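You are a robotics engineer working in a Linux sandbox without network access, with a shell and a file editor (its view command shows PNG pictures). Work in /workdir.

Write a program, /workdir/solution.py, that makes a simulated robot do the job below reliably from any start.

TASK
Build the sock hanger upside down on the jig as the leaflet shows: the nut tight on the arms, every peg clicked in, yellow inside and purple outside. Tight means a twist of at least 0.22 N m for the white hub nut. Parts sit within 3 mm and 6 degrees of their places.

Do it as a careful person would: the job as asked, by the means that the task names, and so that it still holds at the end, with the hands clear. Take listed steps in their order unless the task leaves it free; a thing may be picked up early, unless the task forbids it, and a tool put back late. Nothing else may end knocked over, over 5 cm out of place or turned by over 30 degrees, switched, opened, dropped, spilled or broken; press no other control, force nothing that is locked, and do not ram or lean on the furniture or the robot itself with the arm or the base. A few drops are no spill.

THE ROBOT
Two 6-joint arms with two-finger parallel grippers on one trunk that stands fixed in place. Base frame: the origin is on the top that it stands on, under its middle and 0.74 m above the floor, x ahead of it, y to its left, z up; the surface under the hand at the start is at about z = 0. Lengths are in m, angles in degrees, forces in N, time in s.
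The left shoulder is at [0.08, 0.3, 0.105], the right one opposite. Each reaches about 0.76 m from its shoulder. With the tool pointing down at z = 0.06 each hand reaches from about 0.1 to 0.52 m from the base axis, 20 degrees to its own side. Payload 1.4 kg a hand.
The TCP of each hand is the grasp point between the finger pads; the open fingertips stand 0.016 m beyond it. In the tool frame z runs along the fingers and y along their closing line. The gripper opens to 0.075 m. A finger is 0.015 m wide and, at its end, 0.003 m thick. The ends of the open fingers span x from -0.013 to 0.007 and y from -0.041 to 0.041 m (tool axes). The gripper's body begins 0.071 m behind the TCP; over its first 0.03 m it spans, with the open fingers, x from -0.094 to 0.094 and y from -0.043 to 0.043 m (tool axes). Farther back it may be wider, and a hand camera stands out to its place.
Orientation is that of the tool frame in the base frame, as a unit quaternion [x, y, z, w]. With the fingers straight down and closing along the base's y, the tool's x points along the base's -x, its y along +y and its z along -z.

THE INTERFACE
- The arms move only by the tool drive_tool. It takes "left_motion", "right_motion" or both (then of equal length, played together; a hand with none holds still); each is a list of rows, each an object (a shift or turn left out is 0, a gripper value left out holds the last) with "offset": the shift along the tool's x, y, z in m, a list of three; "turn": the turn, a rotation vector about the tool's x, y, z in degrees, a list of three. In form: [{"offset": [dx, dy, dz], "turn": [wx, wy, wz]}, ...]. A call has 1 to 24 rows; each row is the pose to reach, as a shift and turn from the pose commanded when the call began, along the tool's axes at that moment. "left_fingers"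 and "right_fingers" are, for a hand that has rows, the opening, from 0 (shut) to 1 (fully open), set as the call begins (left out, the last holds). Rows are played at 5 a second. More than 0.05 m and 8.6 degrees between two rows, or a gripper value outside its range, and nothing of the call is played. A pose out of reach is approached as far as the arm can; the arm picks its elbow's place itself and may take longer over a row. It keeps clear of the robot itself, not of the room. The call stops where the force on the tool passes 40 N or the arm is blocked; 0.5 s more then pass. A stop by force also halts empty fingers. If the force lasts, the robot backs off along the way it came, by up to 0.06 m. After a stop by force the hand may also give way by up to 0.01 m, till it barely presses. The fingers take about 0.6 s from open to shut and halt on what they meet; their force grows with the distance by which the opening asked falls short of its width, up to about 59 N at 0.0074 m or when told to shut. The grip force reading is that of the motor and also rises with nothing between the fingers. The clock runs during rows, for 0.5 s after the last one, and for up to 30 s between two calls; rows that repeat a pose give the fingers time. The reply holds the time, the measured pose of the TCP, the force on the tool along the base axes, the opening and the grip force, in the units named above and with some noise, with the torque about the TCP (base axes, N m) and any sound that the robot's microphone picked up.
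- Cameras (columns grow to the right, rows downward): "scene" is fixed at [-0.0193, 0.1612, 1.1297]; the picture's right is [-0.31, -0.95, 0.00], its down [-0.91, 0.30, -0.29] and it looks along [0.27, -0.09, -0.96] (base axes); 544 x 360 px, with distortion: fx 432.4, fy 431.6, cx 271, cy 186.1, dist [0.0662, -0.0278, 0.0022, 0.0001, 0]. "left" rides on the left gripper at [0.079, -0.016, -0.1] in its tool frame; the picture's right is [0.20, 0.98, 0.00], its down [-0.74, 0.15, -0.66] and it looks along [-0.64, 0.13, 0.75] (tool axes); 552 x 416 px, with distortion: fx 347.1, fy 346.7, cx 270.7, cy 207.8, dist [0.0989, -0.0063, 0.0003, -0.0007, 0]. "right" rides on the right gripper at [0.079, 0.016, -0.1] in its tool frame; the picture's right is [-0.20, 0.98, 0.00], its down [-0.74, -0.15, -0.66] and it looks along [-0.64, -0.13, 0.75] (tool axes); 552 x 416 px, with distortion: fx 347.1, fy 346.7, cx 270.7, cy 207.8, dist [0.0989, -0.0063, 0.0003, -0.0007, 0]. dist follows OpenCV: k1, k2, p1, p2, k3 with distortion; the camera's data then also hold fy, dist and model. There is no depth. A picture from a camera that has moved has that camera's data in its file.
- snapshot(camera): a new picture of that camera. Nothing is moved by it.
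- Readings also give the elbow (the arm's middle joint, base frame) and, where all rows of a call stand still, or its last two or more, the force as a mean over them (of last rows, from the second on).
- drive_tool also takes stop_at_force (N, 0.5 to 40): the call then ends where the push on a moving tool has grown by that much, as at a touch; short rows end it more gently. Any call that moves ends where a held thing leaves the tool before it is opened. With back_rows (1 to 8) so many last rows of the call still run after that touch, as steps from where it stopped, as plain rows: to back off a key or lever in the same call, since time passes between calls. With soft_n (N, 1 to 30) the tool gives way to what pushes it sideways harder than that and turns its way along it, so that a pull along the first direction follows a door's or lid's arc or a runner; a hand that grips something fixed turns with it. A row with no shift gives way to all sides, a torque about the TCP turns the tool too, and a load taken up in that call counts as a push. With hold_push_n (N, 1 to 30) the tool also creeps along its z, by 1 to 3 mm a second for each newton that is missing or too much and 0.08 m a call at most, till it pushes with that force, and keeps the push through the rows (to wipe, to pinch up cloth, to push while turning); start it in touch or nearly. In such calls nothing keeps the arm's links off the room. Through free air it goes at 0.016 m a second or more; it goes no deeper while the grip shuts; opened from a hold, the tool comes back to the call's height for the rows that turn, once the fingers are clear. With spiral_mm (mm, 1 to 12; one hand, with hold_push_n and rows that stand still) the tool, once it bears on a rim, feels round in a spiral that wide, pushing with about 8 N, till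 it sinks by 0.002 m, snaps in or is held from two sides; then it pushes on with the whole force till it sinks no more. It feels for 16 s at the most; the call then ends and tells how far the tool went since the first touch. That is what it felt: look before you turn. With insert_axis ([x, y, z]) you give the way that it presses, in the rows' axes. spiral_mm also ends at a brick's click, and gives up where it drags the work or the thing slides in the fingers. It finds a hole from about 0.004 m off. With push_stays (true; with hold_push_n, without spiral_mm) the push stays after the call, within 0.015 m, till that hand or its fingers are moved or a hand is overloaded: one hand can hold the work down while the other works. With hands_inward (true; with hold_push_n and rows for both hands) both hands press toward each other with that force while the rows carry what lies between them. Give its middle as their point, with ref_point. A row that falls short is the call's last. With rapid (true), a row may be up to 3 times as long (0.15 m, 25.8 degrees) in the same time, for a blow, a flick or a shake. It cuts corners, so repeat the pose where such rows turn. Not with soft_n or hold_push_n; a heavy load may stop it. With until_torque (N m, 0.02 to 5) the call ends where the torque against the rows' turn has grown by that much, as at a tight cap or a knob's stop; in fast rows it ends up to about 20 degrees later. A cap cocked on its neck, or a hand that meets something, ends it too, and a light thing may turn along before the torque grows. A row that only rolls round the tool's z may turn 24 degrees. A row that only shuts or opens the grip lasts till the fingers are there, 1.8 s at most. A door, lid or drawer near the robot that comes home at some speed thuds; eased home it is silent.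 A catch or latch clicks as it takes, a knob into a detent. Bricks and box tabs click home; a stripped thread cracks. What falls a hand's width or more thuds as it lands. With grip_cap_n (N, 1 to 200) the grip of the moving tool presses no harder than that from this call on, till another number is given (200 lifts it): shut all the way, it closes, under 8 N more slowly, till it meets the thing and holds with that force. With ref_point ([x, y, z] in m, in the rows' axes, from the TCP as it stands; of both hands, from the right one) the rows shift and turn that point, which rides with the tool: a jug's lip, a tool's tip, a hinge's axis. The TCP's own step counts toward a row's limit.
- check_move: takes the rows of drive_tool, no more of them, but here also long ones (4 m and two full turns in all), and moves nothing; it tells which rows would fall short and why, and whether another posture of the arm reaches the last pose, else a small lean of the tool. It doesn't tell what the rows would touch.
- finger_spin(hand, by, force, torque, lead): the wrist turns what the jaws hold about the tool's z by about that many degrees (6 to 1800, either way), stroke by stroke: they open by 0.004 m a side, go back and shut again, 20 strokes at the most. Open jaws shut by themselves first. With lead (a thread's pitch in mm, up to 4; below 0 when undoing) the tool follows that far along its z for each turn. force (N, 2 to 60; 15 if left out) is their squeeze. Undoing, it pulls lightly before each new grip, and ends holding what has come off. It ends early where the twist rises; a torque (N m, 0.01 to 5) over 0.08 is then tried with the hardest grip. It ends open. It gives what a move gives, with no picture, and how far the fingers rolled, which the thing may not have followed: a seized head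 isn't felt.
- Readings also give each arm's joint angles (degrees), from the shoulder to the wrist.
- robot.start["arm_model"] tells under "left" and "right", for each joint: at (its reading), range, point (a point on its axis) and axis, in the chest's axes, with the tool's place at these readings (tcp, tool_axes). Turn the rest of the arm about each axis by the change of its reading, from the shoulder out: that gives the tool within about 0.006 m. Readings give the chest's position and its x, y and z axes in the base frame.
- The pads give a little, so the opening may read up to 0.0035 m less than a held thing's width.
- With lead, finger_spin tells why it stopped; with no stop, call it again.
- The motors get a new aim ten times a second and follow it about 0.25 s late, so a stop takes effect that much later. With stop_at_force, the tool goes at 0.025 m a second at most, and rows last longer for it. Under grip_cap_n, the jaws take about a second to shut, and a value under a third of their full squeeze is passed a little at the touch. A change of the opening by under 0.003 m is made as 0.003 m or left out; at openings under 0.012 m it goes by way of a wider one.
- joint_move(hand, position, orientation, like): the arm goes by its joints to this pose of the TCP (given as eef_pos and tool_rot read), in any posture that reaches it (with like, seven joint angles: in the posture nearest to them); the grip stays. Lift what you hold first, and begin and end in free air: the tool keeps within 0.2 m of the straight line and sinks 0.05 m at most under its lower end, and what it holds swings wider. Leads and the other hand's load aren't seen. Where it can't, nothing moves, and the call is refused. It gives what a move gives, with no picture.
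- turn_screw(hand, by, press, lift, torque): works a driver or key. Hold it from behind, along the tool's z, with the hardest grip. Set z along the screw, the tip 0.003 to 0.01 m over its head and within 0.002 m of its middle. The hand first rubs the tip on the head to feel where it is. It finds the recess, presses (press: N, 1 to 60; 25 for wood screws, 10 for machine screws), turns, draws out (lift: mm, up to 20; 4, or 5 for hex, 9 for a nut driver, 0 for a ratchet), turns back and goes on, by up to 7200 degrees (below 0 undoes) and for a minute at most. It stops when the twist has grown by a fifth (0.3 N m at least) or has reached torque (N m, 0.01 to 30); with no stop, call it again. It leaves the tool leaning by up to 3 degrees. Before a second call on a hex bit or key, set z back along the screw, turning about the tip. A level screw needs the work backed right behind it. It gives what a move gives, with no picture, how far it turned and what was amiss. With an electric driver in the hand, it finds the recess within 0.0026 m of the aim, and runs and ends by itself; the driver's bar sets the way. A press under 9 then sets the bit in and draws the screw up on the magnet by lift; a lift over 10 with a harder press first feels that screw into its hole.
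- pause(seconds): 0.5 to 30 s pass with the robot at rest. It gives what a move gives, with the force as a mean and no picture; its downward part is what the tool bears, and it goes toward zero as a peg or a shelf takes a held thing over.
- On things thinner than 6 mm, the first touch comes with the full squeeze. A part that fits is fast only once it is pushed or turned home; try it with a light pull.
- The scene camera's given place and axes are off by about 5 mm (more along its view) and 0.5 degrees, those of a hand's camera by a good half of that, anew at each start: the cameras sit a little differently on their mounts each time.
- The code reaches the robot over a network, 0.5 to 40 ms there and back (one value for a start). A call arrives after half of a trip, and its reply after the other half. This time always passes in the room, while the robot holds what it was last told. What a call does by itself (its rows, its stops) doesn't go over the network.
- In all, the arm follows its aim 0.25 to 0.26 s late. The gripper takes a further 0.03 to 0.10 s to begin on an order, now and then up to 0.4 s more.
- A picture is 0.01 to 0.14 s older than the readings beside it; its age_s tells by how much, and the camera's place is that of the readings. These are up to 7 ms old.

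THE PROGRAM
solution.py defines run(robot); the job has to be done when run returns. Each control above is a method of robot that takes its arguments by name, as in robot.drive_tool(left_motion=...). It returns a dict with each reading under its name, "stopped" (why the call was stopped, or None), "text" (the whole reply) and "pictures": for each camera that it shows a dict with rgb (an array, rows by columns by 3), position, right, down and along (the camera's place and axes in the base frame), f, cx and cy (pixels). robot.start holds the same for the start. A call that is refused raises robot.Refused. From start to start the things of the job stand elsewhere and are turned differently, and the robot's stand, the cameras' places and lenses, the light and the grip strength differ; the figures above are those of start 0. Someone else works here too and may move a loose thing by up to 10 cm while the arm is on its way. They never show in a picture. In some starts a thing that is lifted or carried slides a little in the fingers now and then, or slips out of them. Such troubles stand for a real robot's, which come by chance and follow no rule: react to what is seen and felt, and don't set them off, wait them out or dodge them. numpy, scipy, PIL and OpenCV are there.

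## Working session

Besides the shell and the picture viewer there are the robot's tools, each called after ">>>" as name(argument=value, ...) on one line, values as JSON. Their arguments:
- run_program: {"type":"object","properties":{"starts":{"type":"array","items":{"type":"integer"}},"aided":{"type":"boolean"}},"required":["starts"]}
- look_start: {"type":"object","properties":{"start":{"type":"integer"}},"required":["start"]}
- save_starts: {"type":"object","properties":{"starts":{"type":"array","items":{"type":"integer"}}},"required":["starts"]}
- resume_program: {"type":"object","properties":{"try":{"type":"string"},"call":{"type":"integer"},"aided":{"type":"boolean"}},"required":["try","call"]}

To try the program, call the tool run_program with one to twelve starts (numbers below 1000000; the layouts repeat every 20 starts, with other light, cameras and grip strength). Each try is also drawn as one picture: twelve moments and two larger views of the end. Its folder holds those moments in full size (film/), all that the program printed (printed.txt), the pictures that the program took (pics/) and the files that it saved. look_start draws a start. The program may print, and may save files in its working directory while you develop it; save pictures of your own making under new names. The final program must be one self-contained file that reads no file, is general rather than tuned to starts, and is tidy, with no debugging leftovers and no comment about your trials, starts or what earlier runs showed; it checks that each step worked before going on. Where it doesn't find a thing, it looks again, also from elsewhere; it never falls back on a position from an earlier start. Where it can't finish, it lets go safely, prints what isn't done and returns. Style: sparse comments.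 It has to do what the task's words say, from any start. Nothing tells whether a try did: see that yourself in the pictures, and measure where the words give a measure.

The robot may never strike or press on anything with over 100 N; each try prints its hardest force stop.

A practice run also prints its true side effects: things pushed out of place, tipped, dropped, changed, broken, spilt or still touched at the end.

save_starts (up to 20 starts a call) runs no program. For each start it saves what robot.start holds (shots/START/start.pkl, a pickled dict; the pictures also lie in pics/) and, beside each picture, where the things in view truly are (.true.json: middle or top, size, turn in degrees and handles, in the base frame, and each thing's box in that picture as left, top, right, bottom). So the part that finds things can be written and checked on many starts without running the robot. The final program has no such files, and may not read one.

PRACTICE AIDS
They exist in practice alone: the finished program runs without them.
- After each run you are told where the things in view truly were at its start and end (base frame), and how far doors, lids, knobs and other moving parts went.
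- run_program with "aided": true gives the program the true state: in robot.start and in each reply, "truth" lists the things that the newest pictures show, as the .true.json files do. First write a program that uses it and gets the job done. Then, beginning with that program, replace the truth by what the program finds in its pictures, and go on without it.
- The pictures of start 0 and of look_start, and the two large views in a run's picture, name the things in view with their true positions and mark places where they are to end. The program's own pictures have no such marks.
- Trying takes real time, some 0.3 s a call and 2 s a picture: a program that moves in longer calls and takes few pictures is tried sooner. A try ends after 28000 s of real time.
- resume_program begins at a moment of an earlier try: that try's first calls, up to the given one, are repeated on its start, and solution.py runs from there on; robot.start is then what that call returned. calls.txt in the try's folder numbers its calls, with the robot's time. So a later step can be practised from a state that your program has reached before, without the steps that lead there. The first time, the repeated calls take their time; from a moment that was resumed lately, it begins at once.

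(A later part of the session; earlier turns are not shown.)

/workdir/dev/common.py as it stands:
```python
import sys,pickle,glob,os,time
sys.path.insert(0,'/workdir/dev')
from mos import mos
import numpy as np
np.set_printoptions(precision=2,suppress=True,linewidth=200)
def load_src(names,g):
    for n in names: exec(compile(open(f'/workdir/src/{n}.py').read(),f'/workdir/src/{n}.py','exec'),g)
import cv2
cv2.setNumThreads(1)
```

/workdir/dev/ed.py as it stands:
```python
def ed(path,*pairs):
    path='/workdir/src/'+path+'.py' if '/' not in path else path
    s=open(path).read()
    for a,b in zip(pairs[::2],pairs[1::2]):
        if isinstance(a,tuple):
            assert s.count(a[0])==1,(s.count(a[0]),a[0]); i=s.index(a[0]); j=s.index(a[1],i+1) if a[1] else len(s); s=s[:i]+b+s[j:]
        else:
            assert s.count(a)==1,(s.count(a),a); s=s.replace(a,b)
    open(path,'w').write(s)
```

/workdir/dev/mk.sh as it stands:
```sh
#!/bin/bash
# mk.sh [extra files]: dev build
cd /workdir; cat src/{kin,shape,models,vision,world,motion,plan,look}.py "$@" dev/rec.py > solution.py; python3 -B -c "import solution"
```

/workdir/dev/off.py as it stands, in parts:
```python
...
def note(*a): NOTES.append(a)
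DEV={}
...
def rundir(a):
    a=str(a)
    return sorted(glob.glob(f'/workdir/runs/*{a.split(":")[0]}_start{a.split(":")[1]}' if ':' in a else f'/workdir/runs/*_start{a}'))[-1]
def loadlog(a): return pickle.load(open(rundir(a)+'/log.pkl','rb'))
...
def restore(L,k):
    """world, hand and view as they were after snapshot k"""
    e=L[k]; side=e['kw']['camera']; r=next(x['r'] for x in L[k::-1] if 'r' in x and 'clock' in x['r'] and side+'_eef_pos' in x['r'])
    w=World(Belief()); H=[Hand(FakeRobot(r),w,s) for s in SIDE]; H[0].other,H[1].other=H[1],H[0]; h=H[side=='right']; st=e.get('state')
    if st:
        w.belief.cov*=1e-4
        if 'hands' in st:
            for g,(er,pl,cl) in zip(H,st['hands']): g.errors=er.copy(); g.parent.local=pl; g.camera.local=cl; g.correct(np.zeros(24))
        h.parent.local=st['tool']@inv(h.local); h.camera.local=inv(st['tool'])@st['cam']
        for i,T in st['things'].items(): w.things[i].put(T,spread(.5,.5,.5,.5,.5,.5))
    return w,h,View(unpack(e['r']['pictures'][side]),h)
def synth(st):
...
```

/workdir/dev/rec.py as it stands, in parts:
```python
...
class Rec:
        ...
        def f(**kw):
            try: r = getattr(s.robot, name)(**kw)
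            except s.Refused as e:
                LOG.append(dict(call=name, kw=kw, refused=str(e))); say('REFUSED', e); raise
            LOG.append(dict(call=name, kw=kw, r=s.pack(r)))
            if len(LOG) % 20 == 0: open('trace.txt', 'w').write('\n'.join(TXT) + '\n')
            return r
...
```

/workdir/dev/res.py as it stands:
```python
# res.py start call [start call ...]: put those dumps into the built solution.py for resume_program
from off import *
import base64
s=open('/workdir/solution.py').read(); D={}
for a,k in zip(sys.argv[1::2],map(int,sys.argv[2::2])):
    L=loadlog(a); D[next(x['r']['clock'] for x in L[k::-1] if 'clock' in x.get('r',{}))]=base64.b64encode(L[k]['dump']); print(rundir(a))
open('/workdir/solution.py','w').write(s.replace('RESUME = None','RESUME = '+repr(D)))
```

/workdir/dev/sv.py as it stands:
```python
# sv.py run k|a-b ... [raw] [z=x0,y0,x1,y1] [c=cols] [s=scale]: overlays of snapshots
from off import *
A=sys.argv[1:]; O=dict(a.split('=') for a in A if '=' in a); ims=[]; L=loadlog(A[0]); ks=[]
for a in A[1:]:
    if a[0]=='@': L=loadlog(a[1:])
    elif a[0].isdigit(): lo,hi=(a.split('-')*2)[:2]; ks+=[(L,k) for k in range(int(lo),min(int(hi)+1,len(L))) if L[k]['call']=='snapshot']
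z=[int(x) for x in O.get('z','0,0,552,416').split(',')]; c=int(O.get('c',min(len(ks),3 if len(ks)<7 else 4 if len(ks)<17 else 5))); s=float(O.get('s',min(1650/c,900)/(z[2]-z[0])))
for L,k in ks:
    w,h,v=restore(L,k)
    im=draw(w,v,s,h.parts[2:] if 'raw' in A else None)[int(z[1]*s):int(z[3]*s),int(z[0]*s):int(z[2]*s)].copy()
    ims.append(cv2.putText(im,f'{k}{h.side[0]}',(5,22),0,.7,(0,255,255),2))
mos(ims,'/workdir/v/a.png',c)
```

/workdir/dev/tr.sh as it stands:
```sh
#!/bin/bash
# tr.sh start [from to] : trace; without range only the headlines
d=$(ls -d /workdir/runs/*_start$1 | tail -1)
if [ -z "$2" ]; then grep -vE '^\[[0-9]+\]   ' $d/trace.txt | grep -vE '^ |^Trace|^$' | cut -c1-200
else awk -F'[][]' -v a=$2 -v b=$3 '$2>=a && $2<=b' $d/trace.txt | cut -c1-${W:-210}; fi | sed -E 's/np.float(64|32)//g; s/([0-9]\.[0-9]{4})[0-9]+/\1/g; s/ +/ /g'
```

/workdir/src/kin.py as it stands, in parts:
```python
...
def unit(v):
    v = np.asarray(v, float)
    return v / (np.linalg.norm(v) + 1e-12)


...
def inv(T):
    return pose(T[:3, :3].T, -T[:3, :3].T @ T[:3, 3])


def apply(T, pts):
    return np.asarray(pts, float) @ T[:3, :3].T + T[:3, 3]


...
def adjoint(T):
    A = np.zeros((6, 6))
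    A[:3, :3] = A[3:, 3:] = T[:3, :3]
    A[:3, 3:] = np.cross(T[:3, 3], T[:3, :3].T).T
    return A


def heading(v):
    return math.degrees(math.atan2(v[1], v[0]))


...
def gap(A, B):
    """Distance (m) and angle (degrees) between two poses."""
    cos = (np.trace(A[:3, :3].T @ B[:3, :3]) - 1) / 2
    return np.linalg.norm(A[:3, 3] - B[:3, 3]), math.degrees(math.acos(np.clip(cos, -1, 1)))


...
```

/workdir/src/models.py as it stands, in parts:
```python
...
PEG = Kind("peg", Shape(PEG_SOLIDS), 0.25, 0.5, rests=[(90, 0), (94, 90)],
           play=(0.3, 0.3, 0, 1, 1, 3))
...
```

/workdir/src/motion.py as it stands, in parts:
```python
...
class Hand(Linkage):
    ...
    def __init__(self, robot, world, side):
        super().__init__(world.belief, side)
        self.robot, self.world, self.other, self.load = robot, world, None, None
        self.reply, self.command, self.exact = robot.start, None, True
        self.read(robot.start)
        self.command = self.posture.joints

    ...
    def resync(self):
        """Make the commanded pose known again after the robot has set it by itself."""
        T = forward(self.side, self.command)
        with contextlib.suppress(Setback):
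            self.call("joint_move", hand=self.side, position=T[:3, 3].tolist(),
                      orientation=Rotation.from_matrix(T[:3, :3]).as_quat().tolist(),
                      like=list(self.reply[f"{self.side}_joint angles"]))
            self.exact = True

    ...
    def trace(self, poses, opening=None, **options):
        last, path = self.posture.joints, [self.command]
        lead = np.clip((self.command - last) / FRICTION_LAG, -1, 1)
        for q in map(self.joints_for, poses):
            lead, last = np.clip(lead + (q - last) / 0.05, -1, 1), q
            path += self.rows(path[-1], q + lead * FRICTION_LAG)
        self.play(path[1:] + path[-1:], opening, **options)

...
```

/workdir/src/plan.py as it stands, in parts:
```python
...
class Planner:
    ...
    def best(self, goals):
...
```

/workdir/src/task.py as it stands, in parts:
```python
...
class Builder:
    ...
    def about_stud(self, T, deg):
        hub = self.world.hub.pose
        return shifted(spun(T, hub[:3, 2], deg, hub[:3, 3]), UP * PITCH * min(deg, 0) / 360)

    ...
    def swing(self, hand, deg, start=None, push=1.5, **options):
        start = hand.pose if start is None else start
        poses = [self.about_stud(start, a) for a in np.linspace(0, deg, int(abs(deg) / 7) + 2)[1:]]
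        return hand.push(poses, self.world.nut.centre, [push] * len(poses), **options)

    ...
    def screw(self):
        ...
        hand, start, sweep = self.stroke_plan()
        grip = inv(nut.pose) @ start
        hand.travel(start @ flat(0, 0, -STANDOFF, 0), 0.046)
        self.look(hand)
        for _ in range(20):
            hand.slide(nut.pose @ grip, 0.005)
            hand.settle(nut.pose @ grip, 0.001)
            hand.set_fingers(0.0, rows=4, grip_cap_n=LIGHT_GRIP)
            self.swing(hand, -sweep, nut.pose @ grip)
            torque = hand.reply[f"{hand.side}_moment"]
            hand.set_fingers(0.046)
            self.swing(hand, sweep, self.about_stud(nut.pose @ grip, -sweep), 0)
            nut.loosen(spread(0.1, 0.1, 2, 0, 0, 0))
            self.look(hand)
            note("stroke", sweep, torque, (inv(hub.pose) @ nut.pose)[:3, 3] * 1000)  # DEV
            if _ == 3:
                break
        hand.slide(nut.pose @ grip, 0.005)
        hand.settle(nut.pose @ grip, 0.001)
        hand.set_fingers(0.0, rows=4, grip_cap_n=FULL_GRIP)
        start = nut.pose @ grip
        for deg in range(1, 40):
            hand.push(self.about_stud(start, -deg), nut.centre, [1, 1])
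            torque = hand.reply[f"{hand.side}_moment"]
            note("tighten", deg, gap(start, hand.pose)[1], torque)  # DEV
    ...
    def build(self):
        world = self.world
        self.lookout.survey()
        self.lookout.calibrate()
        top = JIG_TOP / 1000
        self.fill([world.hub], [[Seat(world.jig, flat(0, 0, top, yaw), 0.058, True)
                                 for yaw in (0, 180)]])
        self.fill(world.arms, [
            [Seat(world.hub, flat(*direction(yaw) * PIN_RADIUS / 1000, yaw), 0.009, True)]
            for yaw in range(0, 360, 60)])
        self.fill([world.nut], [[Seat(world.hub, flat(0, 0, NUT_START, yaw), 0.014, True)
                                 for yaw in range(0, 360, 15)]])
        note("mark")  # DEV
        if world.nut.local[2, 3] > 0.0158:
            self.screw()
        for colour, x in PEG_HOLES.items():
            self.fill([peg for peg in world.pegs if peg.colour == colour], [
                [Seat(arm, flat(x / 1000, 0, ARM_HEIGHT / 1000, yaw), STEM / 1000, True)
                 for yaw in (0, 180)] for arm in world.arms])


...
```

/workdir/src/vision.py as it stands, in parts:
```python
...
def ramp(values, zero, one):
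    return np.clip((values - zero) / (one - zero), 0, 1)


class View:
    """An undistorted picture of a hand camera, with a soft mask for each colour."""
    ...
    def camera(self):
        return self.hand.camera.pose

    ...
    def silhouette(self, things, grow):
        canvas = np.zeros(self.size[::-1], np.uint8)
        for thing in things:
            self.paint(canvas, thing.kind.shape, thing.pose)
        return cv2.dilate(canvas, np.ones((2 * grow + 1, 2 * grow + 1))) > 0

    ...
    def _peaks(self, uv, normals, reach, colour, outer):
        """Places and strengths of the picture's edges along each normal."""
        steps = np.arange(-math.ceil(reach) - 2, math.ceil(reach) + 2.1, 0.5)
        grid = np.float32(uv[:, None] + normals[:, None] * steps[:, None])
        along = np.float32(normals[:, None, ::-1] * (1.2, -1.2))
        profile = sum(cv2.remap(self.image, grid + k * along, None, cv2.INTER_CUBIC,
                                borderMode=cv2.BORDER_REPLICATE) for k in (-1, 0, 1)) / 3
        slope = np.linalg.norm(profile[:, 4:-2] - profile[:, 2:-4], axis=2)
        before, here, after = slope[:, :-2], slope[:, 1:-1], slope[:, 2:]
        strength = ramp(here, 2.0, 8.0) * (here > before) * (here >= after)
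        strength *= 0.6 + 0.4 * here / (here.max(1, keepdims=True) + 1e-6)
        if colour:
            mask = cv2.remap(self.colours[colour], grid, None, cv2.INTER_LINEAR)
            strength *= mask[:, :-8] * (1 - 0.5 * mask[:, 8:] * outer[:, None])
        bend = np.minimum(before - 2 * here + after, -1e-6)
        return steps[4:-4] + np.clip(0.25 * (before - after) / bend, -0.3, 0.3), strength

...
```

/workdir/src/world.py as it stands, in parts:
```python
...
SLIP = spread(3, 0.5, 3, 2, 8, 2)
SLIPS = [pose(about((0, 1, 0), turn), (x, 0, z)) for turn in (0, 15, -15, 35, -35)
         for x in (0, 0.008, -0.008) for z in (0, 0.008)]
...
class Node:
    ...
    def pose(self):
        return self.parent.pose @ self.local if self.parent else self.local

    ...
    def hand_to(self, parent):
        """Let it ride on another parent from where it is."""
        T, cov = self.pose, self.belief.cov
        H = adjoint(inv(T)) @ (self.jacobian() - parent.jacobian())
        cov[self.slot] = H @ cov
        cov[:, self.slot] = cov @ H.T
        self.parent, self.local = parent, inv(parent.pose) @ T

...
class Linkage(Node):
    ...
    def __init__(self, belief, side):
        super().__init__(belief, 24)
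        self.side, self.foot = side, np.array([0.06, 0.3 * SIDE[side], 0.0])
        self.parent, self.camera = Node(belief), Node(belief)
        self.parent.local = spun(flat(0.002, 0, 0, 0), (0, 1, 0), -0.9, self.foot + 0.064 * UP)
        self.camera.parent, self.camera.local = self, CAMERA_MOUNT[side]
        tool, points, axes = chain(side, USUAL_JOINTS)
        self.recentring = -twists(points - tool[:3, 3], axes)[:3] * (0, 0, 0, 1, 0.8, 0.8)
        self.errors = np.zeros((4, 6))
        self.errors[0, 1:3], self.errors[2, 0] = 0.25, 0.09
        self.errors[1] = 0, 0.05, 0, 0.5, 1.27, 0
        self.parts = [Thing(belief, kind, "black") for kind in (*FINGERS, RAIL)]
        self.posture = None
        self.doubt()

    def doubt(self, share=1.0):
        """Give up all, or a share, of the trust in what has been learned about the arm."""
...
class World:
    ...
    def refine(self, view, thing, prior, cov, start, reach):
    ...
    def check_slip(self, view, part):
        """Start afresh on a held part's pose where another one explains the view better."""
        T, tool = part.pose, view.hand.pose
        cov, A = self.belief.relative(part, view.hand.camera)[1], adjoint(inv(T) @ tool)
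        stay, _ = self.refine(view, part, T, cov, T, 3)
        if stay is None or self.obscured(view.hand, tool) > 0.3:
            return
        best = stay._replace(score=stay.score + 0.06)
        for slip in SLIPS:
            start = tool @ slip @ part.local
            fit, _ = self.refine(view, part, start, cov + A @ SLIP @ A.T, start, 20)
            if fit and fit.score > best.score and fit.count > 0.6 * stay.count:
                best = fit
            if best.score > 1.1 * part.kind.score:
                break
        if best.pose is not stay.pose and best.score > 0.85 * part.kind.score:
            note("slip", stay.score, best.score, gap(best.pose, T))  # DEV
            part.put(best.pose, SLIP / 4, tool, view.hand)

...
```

```bash
cd /workdir/dev; grep -A1 heard ../runs/019_start3/trace.txt | grep -v '^--' | sed -E 's/^(\[[0-9]+\]).*( F .*) M .* w (.*)/\1 \2 \3/' | paste - - | tr -s ' '; W=200 ./tr.sh 3 291 316 | grep -vE '^\[30[6-9]\] [lr]|^\[31[012]\] [lr]'; python3 sv.py 3 292-316 z=170,20,400,260 c=4
```

```text
[24] F [-2.3, 0.9, 12.8] 0.0112 53.1 {'heard': 'snap'}	[24] press 15 [-2.59 -1.53 -2.1 ]
[56] F [0.0, 0.6, 16.3] 0.0151 52.9 {'heard': 'snap'}	[56] press 15 [-2.54 -0.21 -2.68]
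[91] F [0.9, 0.6, 15.3] 0.0112 52.6 {'heard': 'snap'}	[91] press 15 [-2.62 1.39 -2.47]
[129] F [0.4, 0.1, 15.8] 0.0109 53.5 {'heard': 'snap'}	[129] press 15 [-1.18 -2.39 -2.45]
[165] F [-0.7, 0.3, 19.4] 0.0148 53 {'heard': 'snap'}	[165] press 20 [-0.93 -0.31 -2.3 ]
[196] F [0.4, 0.2, 10.8] 0.0109 53.2 {'heard': 'snap'}	[196] press 10 [-0.3 0.66 0.6 ]
[231] F [1.3, -0.1, 19.9] 0.0109 52.5 {'heard': 'snap'}	[231] press 20 [-2.02 -0.07 -4.27]
[274] F [0.6, 1.0, 20.7] 0.0151 53.1 {'heard': 'snap'}	[274] press 20 [-2.83 -1.42 -3.63]
[337] F [0.0, -0.1, 14.8] 0.0109 53.4 {'heard': 'snap'}	[337] press 15 [-1.4 0.57 -0.34]
[366] F [-0.2, 0.9, 15.1] 0.0153 52.3 {'heard': 'snap'}	[366] press 15 [-1.61 0.24 -1.54]
[400] F [-1.3, -2.0, 19.1] 0.0109 52.9 {'heard': 'snap'}	[400] press 20 [-1.99 -2.39 -2.83]
[291] l 1200 tcp [ 322.74 -187.31 52.32] lag [ 0.15 -0.32 3.25] F [1.73, -2.58, 0.22] M [0.02, 0.04, 0.0] w 0.0161 0 
[292] l 1202 tcp [ 322.9 -187.46 55.57] lag [-0.15 -0.22 0.05] F [-2.48, 4.02, -0.97] M [0.01, -0.04, -0.02] w 0.0112 53.1 
[292] gripped purple peg 0.0112 0.0118 ((0.0002), 0.2191)
[293] l 1203 tcp [ 323.04 -187.1 77.43] lag [ 0.33 -0.03 -0.68] F [-0.8, 1.2, 0.3] M [0.01, -0.01, -0.01] w 0.0112 53 
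[294] slip 0.3001 0.5561 ((0.0046), 2.3511)
[294] look pur* 56 s59 r17 x0|pur 59 s93 r4 x4 +0pegs
[294] PUT purple peg [ 0.32 -0.2 0.06] left cost 1.263 w 0.0112 at [ 3.16 0.65 35.18] lean 30 27 to [0.5 0.08 0.08] tilt 2 1 True cpu 21
[295] l 1207 tcp [493.05 82.17 154.23] lag [-0.66 1.2 3.15] F [0.4, -0.2, -0.3] M [-0.03, -0.08, -0.01] w 0.0112 53 
[296] look blo 98 s54 r6 x5|pur* 55 s59 r5 x0|lea 79 s39 r15 x4 +1pegs
[297] l 1208 tcp [492.53 83.89 135.38] lag [0.45 0.05 3.11] F [1.6, -0.8, -0.3] M [0.01, 0.01, -0.01] w 0.0112 53 
[298] look blo 98 s50 r5 x1|pur* 46 s40 r5 x1|lea 72 s35 r16 x3 +1pegs
[299] l 1211 tcp [492.09 83.92 134.93] lag [ 0.76 -0.8 1.35] F [2.5, -1.4, 0.5] M [0.01, 0.05, 0.04] w 0.0112 52.8 settle [ 0.74 -0.82 1.35]
[300] l 1214 tcp [492.35 83.55 134.35] lag [ 0.58 -0.25 1.83] F [0.9, -0.3, 0.0] M [0.02, 0.01, -0.02] w 0.0112 53.3 settle [ 0.48 -0.44 1.93]
[301] l 1216 tcp [491.87 84.3 134.33] lag [ 0.95 -1.17 1.8 ] F [-0.2, -1.0, -0.5] M [0.01, 0.02, 0.02] w 0.0112 53.3 settle [ 0.96 -1.19 1.95]
[302] l 1219 tcp [492.64 83.25 133.55] lag [0.23 0.09 2.73] F [-0.6, 0.0, -0.4] M [0.0, 0.01, 0.02] w 0.0112 52.9 settle [ 0.19 -0.14 2.73]
[302] above [-0.23 0.2 9.75]
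[303] l 1220 tcp [493.85 82.82 130.05] lag [-1.21 0.46 -6.03] F [1.4, -0.6, 2.5] M [0.05, 0.02, -0.01] w 0.0112 52.9 
[304] l 1223 tcp [493.93 83.03 129.65] lag [ -3.76 1.37 -10.82] F [-2.6, 0.3, 0.9] M [-0.03, -0.03, -0.05] w 0.0112 52.5 
[305] look blo 98 s43 r6 x5|pur* 40 s38 r4 x1 +1pegs
[305] down [ 1.67 -0.94 6.41]
[306] press 6 [ 1.16 -0.75 5.38]
[307] press 10 [ 0.34 -0.35 4.29]
[308] press 15 [-0.85 0.42 3.14]
[309] press 20 [-2.83 1.7 -0.22]
[310] press 25 [-4.49 0.25 -5.81]
[311] press 30 [-4.77 1.05 -6.85]
[313] look blo 98 s45 r6 x2|pur* 42 s39 r4 x1 +1pegs
[313] down [ 1.33 -1.61 6.73]
[314] l 1233 tcp [492.9 83.01 126.13] lag [-2.35 1.44 -7.02] F [-0.91, 0.5, 0.87] M [-0.02, -0.03, 0.01] w 0.0211 0 
[315] l 1234 tcp [480.87 90.33 148.75] lag [0.14 0.35 6.1 ] F [0.0, 0.7, -1.4] M [-0.03, -0.04, 0.03] w 0.0211 0.2 
[316] look blo 98 s60 r5 x0|pur 2 s78 r11 x3|lea 74 s34 r15 x3|pur 2 s78 r11 x3 +1pegs
[316] seated purple peg [ 1.28 -1.62 6.71] 1.253
[316] PICK purple peg [ 0.32 -0.09 0.04] left cost 1.565 w 0.0118 at [ 0. 0. 36.] lean 20 20 to [0.29 0.21 0.08] tilt 0 1 True cpu 22
```

View /workdir/v/a.png

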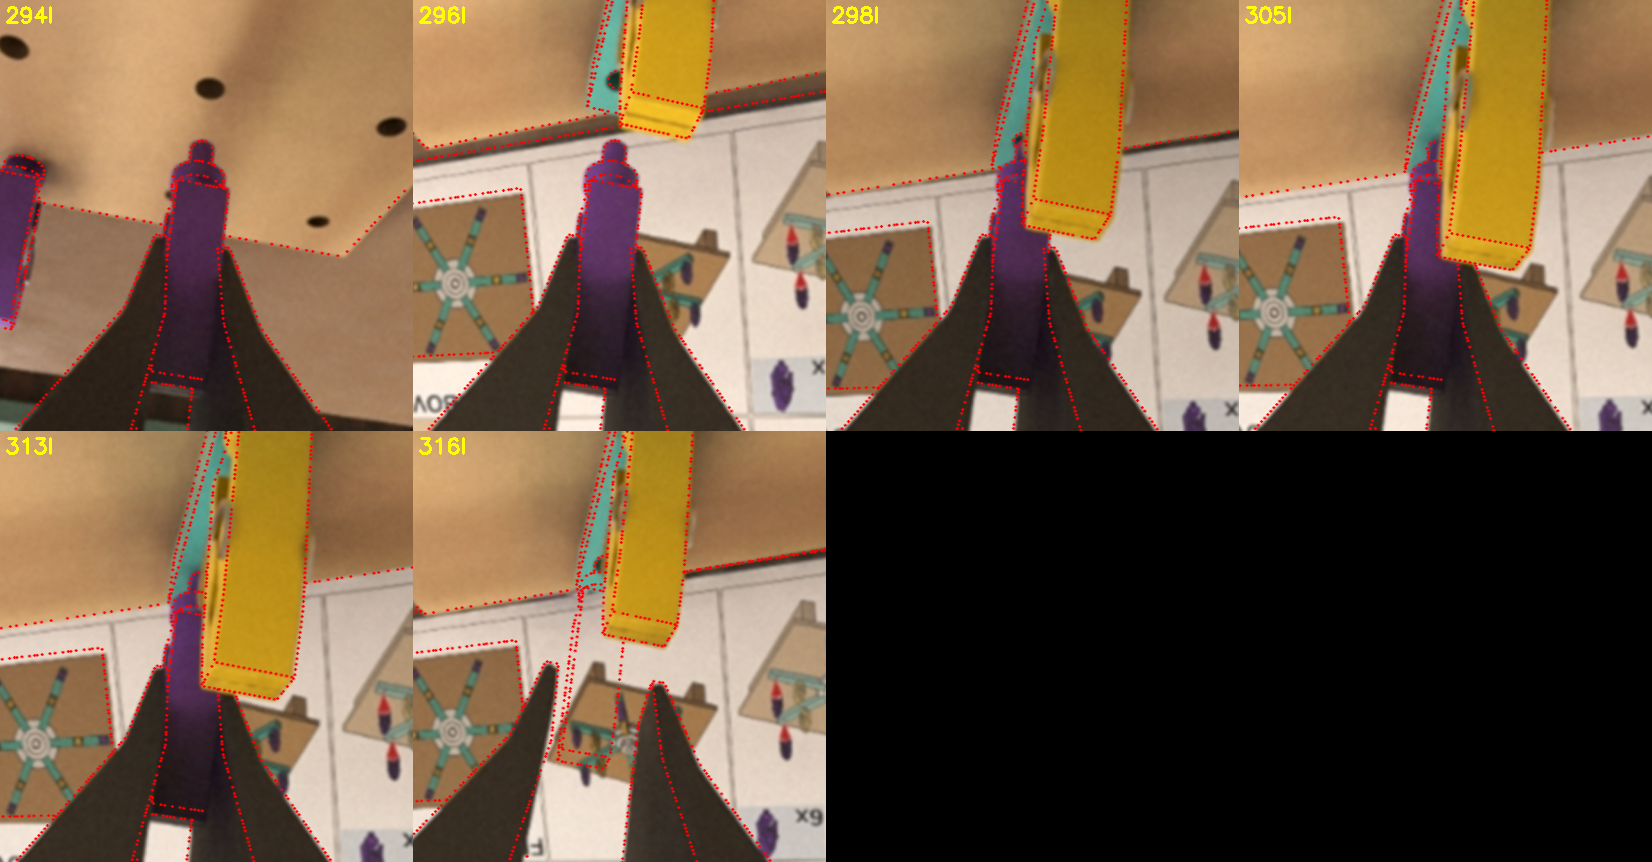

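```bash
cd /workdir/dev
python3 - <<'E'
from ed import ed
ed('vision','''        colours["pegs"] =''','''        colours["shade"] = 0.6 * ramp(value, 1.1, 0.9)
        colours["pegs"] =''',
'''            strength *= mask[:, :-8] * (1 - 0.5 * mask[:, 8:] * outer[:, None])
''','''            dark = cv2.remap(self.colours["shade"], grid, None, cv2.INTER_LINEAR) * DEV.get('dk',1)
            strength *= np.maximum(mask, dark * (colour == "purple"))[:, :-8] * (1 - 0.5 * mask[:, 8:] * outer[:, None])
''')
E
cat > g5.py <<'E'
from off import *
L=loadlog(sys.argv[1]); ks=[int(l[1:l.index(']')]) for l in open(rundir(sys.argv[1])+'/trace.txt') if '] PUT' in l]
for k0 in ks:
  o=[]
  for k in [k for k in range(k0,k0+5) if 'state' in L[k]][1:2]:
    w,h,v=restore(L,k); p=min((p for p in w.parts if p.known),key=lambda p:np.linalg.norm(p.centre-h.pose[:3,3])); A=adjoint(inv(p.pose)@h.pose); T=p.pose
    ray=unit(T[:3,3]-v.camera[:3,3])
    for dk in (0,1):
        DEV['dk']=dk; f,_=w.refine(v,p,T,A@SLIP@A.T,T,20); tip=(0,0,-.009 if p.kind is PEG else 0)
        o.append(f"{f.score:.2f} {(apply(f.pose,tip)-apply(T,tip))@ray*1e3:5.1f} {gap(f.pose,T)[1]:.1f} sd {math.sqrt((T[:3,:3].T@ray)@f.cov[:3,:3]@(T[:3,:3].T@ray))*1e3:.1f}|")
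  print(k0,p,round(h.posture.opening*1e3),*o)
E
python3 g5.py 019:3; python3 g5.py 017:2 | cut -c1-42
```

```text
10 yellow peg 11 0.57   5.4 2.1 sd 0.7| 0.57   5.4 2.1 sd 0.7|
43 yellow peg 15 0.60   0.3 1.3 sd 0.8| 0.60   0.3 1.3 sd 0.8|
77 yellow peg 11 0.59  -0.3 0.8 sd 0.7| 0.59  -0.3 0.8 sd 0.7|
110 yellow peg 11 0.54  -0.7 0.7 sd 1.2| 0.54  -0.7 0.7 sd 1.2|
150 yellow peg 15 0.70   0.4 0.4 sd 0.9| 0.70   0.4 0.4 sd 0.9|
183 yellow peg 11 0.42   1.5 1.1 sd 1.0| 0.42   1.5 1.1 sd 1.0|
215 purple peg 11 0.59  -0.6 0.2 sd 0.9| 0.63  -0.2 0.3 sd 0.8|
249 purple peg 15 0.54  -0.6 0.8 sd 0.9| 0.57  -0.6 1.0 sd 0.9|
294 purple peg 11 0.41   7.5 11.9 sd 1.2| 0.57  -4.9 2.1 sd 0.7|
326 purple peg 11 0.56  -0.5 0.3 sd 0.9| 0.58  -0.2 0.2 sd 0.9|
355 purple peg 15 0.45  -2.5 7.6 sd 0.9| 0.61   0.3 0.8 sd 0.8|
385 purple peg 11 0.51  -1.3 1.2 sd 1.1| 0.52  -1.6 1.5 sd 1.0|
86 hub 15 0.67  -0.0 0.1 sd 0.3| 0.67  -0.
112 arm 13 0.79   0.2 0.2 sd 0.4| 0.79   0
137 arm 13 0.65   0.3 0.3 sd 0.6| 0.65   0
165 arm 13 0.75   0.0 0.0 sd 0.6| 0.75   0
191 arm 13 0.80   0.5 5.5 sd 0.2| 0.80   0
214 arm 13 0.79  -0.5 0.4 sd 0.6| 0.79  -0
237 arm 13 0.82   0.0 0.0 sd 0.2| 0.82   0
263 nut 34 0.42   0.1 1.7 sd 0.3| 0.42   0
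383 yellow peg 15 0.73  -0.6 1.0 sd 0.7| 0
449 yellow peg 15 0.68  -0.5 0.9 sd 0.7| 0
514 yellow peg 15 0.67  -0.8 0.9 sd 0.7| 0
```

```bash
cd /workdir/dev; python3 - <<'E'
from ed import ed
ed('vision','''        colours["shade"] = 0.6 * ramp(value, 1.1, 0.9)
''','''        load = self.hand.load
        if load and load.colour != "white":
            between = self.silhouette([load], 12) & ~self.silhouette(self.hand.parts, 0)
            shade = 0.6 * ramp(value, 1.1, 0.9) * between
            colours[load.colour] = np.maximum(colours[load.colour], shade)
''',
('            dark = cv2.remap','        bend = np.min'),'''            strength *= mask[:, :-8] * (1 - 0.5 * mask[:, 8:] * outer[:, None])
''')
ed('world','''        self.posture = None
        self.doubt()''','''        self.posture = self.load = self.other = None
        self.doubt()''',
'''        stay, _ = self.refine(view, part, T, cov, T, 3)
''','''        stay, _ = self.refine(view, part, T, cov, T, 7)
''',
'''        for slip in SLIPS:
            start = tool @ slip @ part.local
            fit, _ = self.refine(view, part, start, cov + A @ SLIP @ A.T, start, 20)
''','''        for slip, reach in itertools.product(SLIPS, (7, 20)):
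            start = tool @ slip @ part.local
            fit, _ = self.refine(view, part, start, cov + A @ SLIP @ A.T, start, reach)
''','''            if best.score > 1.1 * part.kind.score:
''','''            if reach > 7 and best.score > 1.1 * part.kind.score:
''')
ed('motion','self.robot, self.world, self.other, self.load = robot, world, None, None','self.robot, self.world = robot, world')
ed('task','''            self.swing(hand, -sweep, nut.pose @ grip)
''','''            with contextlib.suppress(Setback):
                self.swing(hand, -sweep, nut.pose @ grip, until_torque=0.1)
            resisted = not hand.exact
''','''            self.swing(hand, sweep, self.about_stud(nut.pose @ grip, -sweep), 0)
''','''            turned = (heading((nut.pose @ grip)[:3, 1]) - heading(hand.pose[:3, 1]) + 20) % 360 - 20
            self.swing(hand, turned, self.about_stud(nut.pose @ grip, -turned), 0)
''','''            if _ == 3:
''','''            if resisted:
''','note("stroke", sweep,','note("stroke", turned,')
ed('/workdir/dev/off.py','''    return w,h,View(unpack''','''        if h.posture.opening>.005 and r[side+'_grip_force']>3: h.load=min((p for p in w.parts if p.known),key=lambda p:np.linalg.norm(p.centre-h.pose[:3,3])); h.load.hand_to(h)
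    return w,h,View(unpack''')
E
python3 g5.py 019:3 | cut -c1-42; sed -i 's/if world.nut.local\[2, 3\] > 0.0158:/if True:/; s/^        for colour, x in PEG_HOLES.items():/        return\n&/' ../src/task.py; ./mk.sh src/task.py; python3 res.py 017:2 371 017:3 386
```

```text
10 yellow peg 11 0.57   5.4 2.1 sd 0.7| 0.
43 yellow peg 15 0.59   0.4 1.4 sd 0.8| 0.
77 yellow peg 11 0.60  -0.6 1.2 sd 0.7| 0.
110 yellow peg 11 0.54  -0.7 0.7 sd 1.2| 0
150 yellow peg 15 0.74   0.4 0.4 sd 0.9| 0
183 yellow peg 11 0.43   1.3 1.5 sd 1.0| 0
215 purple peg 11 0.62  -0.1 0.3 sd 0.8| 0
249 purple peg 15 0.58  -0.6 0.9 sd 0.9| 0
294 purple peg 11 0.57  -5.0 1.8 sd 0.7| 0
326 purple peg 11 0.58  -0.3 0.2 sd 0.9| 0
355 purple peg 15 0.61   0.3 0.8 sd 0.8| 0
385 purple peg 11 0.51  -1.1 1.1 sd 1.0| 0
/workdir/runs/017_start2
/workdir/runs/017_start3
```

>>> resume_program(try="017_start2", call=371)

```text
start 2: the program ran to its end; ended at 790 s after 60 calls; force stops 0; side effects: none; picture: runs/020_start2/film.png
truly, at the start (base frame, m): hanger hub middle [0.495, -0.245, 0.056], turned -90.0 degrees; hanger arm middle [0.245, 0.248, 0.008], turned 80.0 degrees; hanger arm middle [0.215, 0.014, 0.008], turned -140.0 degrees; hanger arm middle [0.438, 0.224, 0.008], turned 135.0 degrees; hanger arm middle [0.353, 0.213, 0.008], turned 80.0 degrees; hanger arm middle [0.443, 0.415, 0.008], turned 16.0 degrees; hanger arm middle [0.573, 0.316, 0.008], turned -111.0 degrees; white hub nut middle [0.459, -0.44, 0.011], turned 70.0 degrees; yellow hanger peg middle [0.277, -0.24, 0.037], turned -90.0 degrees; yellow hanger peg middle [0.325, -0.29, 0.037], turned -90.0 degrees; yellow hanger peg middle [0.277, -0.34, 0.037], turned -90.0 degrees; yellow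 hanger peg middle [0.325, -0.39, 0.037], turned -90.0 degrees; yellow hanger peg middle [0.373, -0.29, 0.037], turned -90.0 degrees; yellow hanger peg middle [0.373, -0.34, 0.037], turned -90.0 degrees; purple hanger peg middle [0.277, -0.29, 0.037], turned -90.0 degrees; purple hanger peg middle [0.277, -0.39, 0.037], turned -90.0 degrees
truly, at the end (base frame, m): hanger hub middle [0.39, 0.0, 0.062], turned -92.0 degrees; hanger arm middle [0.457, 0.038, 0.078], turned 30.0 degrees; hanger arm middle [0.389, -0.077, 0.078], turned -90.0 degrees; hanger arm middle [0.324, 0.039, 0.078], turned 150.0 degrees; hanger arm middle [0.391, 0.077, 0.078], turned 91.0 degrees; hanger arm middle [0.457, -0.039, 0.078], turned -30.0 degrees; hanger arm middle [0.323, -0.037, 0.078], turned -150.0 degrees; white hub nut middle [0.39, 0.0, 0.096], turned 130.0 degrees; yellow hanger peg middle [0.277, -0.24, 0.037], turned -90.0 degrees; yellow hanger peg middle [0.325, -0.29, 0.037], turned -90.0 degrees; yellow hanger peg middle [0.277, -0.34, 0.037], turned -90.0 degrees; yellow hanger peg middle [0.325, -0.39, 0.037], turned -90.0 degrees; yellow hanger peg middle [0.373, -0.29, 0.037], turned -90.0 degrees; yellow hanger peg middle [0.373, -0.34, 0.037], turned -90.0 degrees; purple hanger peg middle [0.277, -0.29, 0.037], turned -90.0 degrees; purple hanger peg middle [0.277, -0.39, 0.037], turned -90.0 degrees
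cpu 2
```

>>> resume_program(try="017_start3", call=386)

```text
start 3: the program ran to its end; ended at 816 s after 61 calls; force stops 0; side effects: none; picture: runs/021_start3/film.png
truly, at the start (base frame, m): hanger hub middle [0.495, -0.095, 0.056], turned -90.0 degrees; hanger arm middle [0.602, 0.422, 0.008], turned 100.0 degrees; hanger arm middle [0.372, 0.479, 0.008], turned 73.0 degrees; hanger arm middle [0.28, 0.554, 0.008], turned -77.0 degrees; hanger arm middle [0.516, 0.435, 0.008], turned -131.0 degrees; hanger arm middle [0.211, 0.313, 0.008], turned 118.0 degrees; hanger arm middle [0.47, 0.337, 0.008], turned -163.0 degrees; white hub nut middle [0.142, -0.176, 0.011], turned -77.0 degrees; yellow hanger peg middle [0.277, -0.09, 0.037], turned -90.0 degrees; yellow hanger peg middle [0.325, -0.14, 0.037], turned -90.0 degrees; yellow hanger peg middle [0.277, -0.19, 0.037], turned -90.0 degrees; yellow hanger peg middle [0.325, -0.24, 0.037], turned -90.0 degrees; yellow hanger peg middle [0.373, -0.19, 0.037], turned -90.0 degrees; purple hanger peg middle [0.277, -0.14, 0.037], turned -90.0 degrees; purple hanger peg middle [0.277, -0.24, 0.037], turned -90.0 degrees; purple hanger peg middle [0.325, -0.19, 0.037], turned -90.0 degrees
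truly, at the end (base frame, m): hanger hub middle [0.39, 0.15, 0.062], turned -91.0 degrees; hanger arm middle [0.456, 0.111, 0.078], turned -30.0 degrees; hanger arm middle [0.457, 0.188, 0.078], turned 31.0 degrees; hanger arm middle [0.391, 0.227, 0.078], turned 91.0 degrees; hanger arm middle [0.324, 0.189, 0.078], turned 150.0 degrees; hanger arm middle [0.389, 0.074, 0.078], turned -90.0 degrees; hanger arm middle [0.323, 0.113, 0.078], turned -150.0 degrees; white hub nut middle [0.39, 0.15, 0.096], turned -84.0 degrees; yellow hanger peg middle [0.277, -0.09, 0.037], turned -90.0 degrees; yellow hanger peg middle [0.277, -0.19, 0.037], turned -90.0 degrees; yellow hanger peg middle [0.325, -0.24, 0.037], turned -90.0 degrees; purple hanger peg middle [0.277, -0.14, 0.037], turned -90.0 degrees; purple hanger peg middle [0.277, -0.24, 0.037], turned -90.0 degrees; purple hanger peg middle [0.325, -0.19, 0.037], turned -90.0 degrees; purple hanger peg middle [0.373, -0.24, 0.037], turned -90.0 degrees; leaflet middle [0.702, 0.095, 0.133], turned -91.0 degrees
cpu 1
```

```bash
cd /workdir/dev; for s in 2 3; do ./tr.sh $s; grep -E 'stopp|heard' $(ls -d ../runs/*_start$s | tail -1)/trace.txt | cut -c1-330; done
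```

```text
[0] MARK
[9] stroke 149.9 [-0.03, -0.04, 0.07] [-0.02 0.31 15.85]
[16] stroke 150 [-0.02, -0.13, 0.07] [ 0.09 0.29 15.2 ]
[23] stroke 34.7 [-0.05, -0.07, -0.03] [ 0.04 0.24 15.01]
[27] tighten 1 0.7592 [0.08, 0.04, 0.06]
[28] tighten 2 1.545 [0.05, -0.01, 0.03]
[29] tighten 3 2.582 [0.05, 0.02, 0.04]
[30] tighten 4 2.962 [0.12, 0.03, 0.17]
[31] tighten 5 4.422 [0.03, -0.09, 0.08]
[32] tighten 6 5.471 [0.12, 0.09, 0.07]
[33] tighten 7 6.605 [0.01, -0.04, 0.07]
[34] tighten 8 7.48 [0.04, 0.03, 0.11]
[35] tighten 9 8.802 [-0.06, -0.03, 0.05]
[36] tighten 10 9.573 [0.02, -0.02, 0.08]
[37] tighten 11 10.61 [0.01, -0.02, 0.05]
[38] tighten 12 11.45 [-0.06, -0.04, 0.08]
[39] tighten 13 12.55 [0.04, 0.07, 0.12]
[40] tighten 14 13.43 [-0.04, -0.05, 0.07]
[41] tighten 15 14.18 [-0.01, -0.1, 0.11]
[42] tighten 16 14.94 [-0.08, -0.13, 0.13]
[43] tighten 17 16.29 [0.05, -0.02, 0.2]
[44] tighten 18 16.96 [-0.03, -0.08, 0.16]
[45] tighten 19 17.71 [-0.09, -0.12, 0.19]
[46] tighten 20 18.45 [-0.06, -0.13, 0.23]
[47] tighten 21 19.56 [-0.02, -0.18, 0.27]
[48] tighten 22 20.61 [0.22, 0.1, 0.25]
[49] tighten 23 21.12 [0.12, -0.04, 0.3]
[50] tighten 24 22.17 [0.07, 0.05, 0.32]
[51] tighten 25 22.96 [0.17, 0.05, 0.37]
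[52] tighten 26 23.68 [0.16, -0.04, 0.38]
[53] tighten 27 24.33 [0.1, -0.13, 0.47]
[54] tighten 28 24.99 [0.18, 0.06, 0.46]
[55] tighten 29 25.98 [0.21, 0.0, 0.53]
[20]    l 751.4 tcp [386.84  -0.73 107.  ] lag [ 5.79  6.45 -3.28] F [-1.1, -0.4, -0.9] M [-0.05, -0.07, -0.03] w 0.0323 5.6 stopped in row 7 (left hand): the torque grew by the amount asked; the commanded pose is now the measured one {'stopped in row 7 (left hand)': 'the torque grew by the amount asked; the commanded pose is no
[0] MARK
[11] stroke 182.3 [0.0, 0.02, 0.04] [ 0.27 -0. 14.94]
[18] tighten 1 0.942 [-0.02, 0.08, 0.07]
[19] tighten 2 1.285 [-0.11, -0.09, 0.13]
[20] tighten 3 1.72 [-0.04, 0.07, 0.23]
[21] tighten 4 2.338 [0.1, -0.24, 0.33]
[22] tighten 5 3.054 [0.0, -0.09, 0.38]
[23] tighten 6 3.623 [0.0, 0.01, 0.35]
[24] tighten 7 4.358 [-0.01, 0.0, 0.43]
[25] tighten 8 5.489 [0.11, -0.47, 0.47]
[26] tighten 9 5.971 [0.03, -0.26, 0.64]
[27] tighten 10 6.79 [0.02, -0.16, 0.57]
[28] tighten 11 7.574 [0.02, -0.14, 0.63]
[29] tighten 12 8.352 [0.06, -0.28, 0.68]
[30] tighten 13 8.978 [0.02, -0.27, 0.75]
[31] tighten 14 9.56 [0.04, -0.32, 0.74]
[32] tighten 15 10.35 [0.05, -0.28, 0.83]
[33] tighten 16 11.2 [0.13, -0.37, 0.87]
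[34] tighten 17 11.8 [0.08, -0.16, 0.94]
[35] tighten 18 12.73 [0.09, -0.31, 1.0]
[36] tighten 19 13.16 [0.07, -0.15, 1.04]
[37] tighten 20 13.85 [0.05, -0.1, 1.03]
[38] tighten 21 14.84 [0.08, -0.22, 1.08]
[39] tighten 22 15.44 [0.1, -0.22, 1.15]
[40] tighten 23 16.39 [0.07, -0.17, 1.15]
[41] tighten 24 18.23 [0.11, -0.24, 1.02]
[42] tighten 25 18.81 [0.13, -0.25, 1.07]
[43] tighten 26 19.98 [0.05, -0.2, 1.05]
[44] tighten 27 20.81 [0.01, -0.22, 1.03]
[45] tighten 28 22.01 [0.04, -0.18, 0.99]
[46] tighten 29 23.14 [-0.02, -0.22, 1.03]
[47] tighten 30 24.38 [-0.08, -0.23, 1.01]
[48] tighten 31 25.37 [0.0, -0.18, 0.96]
[49] tighten 32 26.96 [-0.01, -0.12, 0.91]
[50] tighten 33 27.76 [0.0, -0.13, 0.89]
[51] tighten 34 28.98 [0.0, -0.16, 0.83]
[52] tighten 35 29.97 [-0.03, -0.09, 0.89]
[53] tighten 36 30.78 [-0.06, -0.09, 0.83]
[54] tighten 37 31.89 [-0.07, -0.11, 0.84]
[55] tighten 38 33.04 [-0.08, -0.08, 0.77]
[56] tighten 39 34.52 [-0.04, -0.07, 0.75]
[7]    l 755.5 tcp [393.24 149.55 107.8 ] lag [ 0.12 -0.52 -3.61] F [1.7, -0.4, -0.1] M [0.0, 0.02, 0.04] w 0.032 4.3 stopped in row 4 (left hand): the torque grew by the amount asked; the commanded pose is now the measured one {'stopped in row 4 (left hand)': 'the torque grew by the amount asked; the commanded pose is now the m
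```

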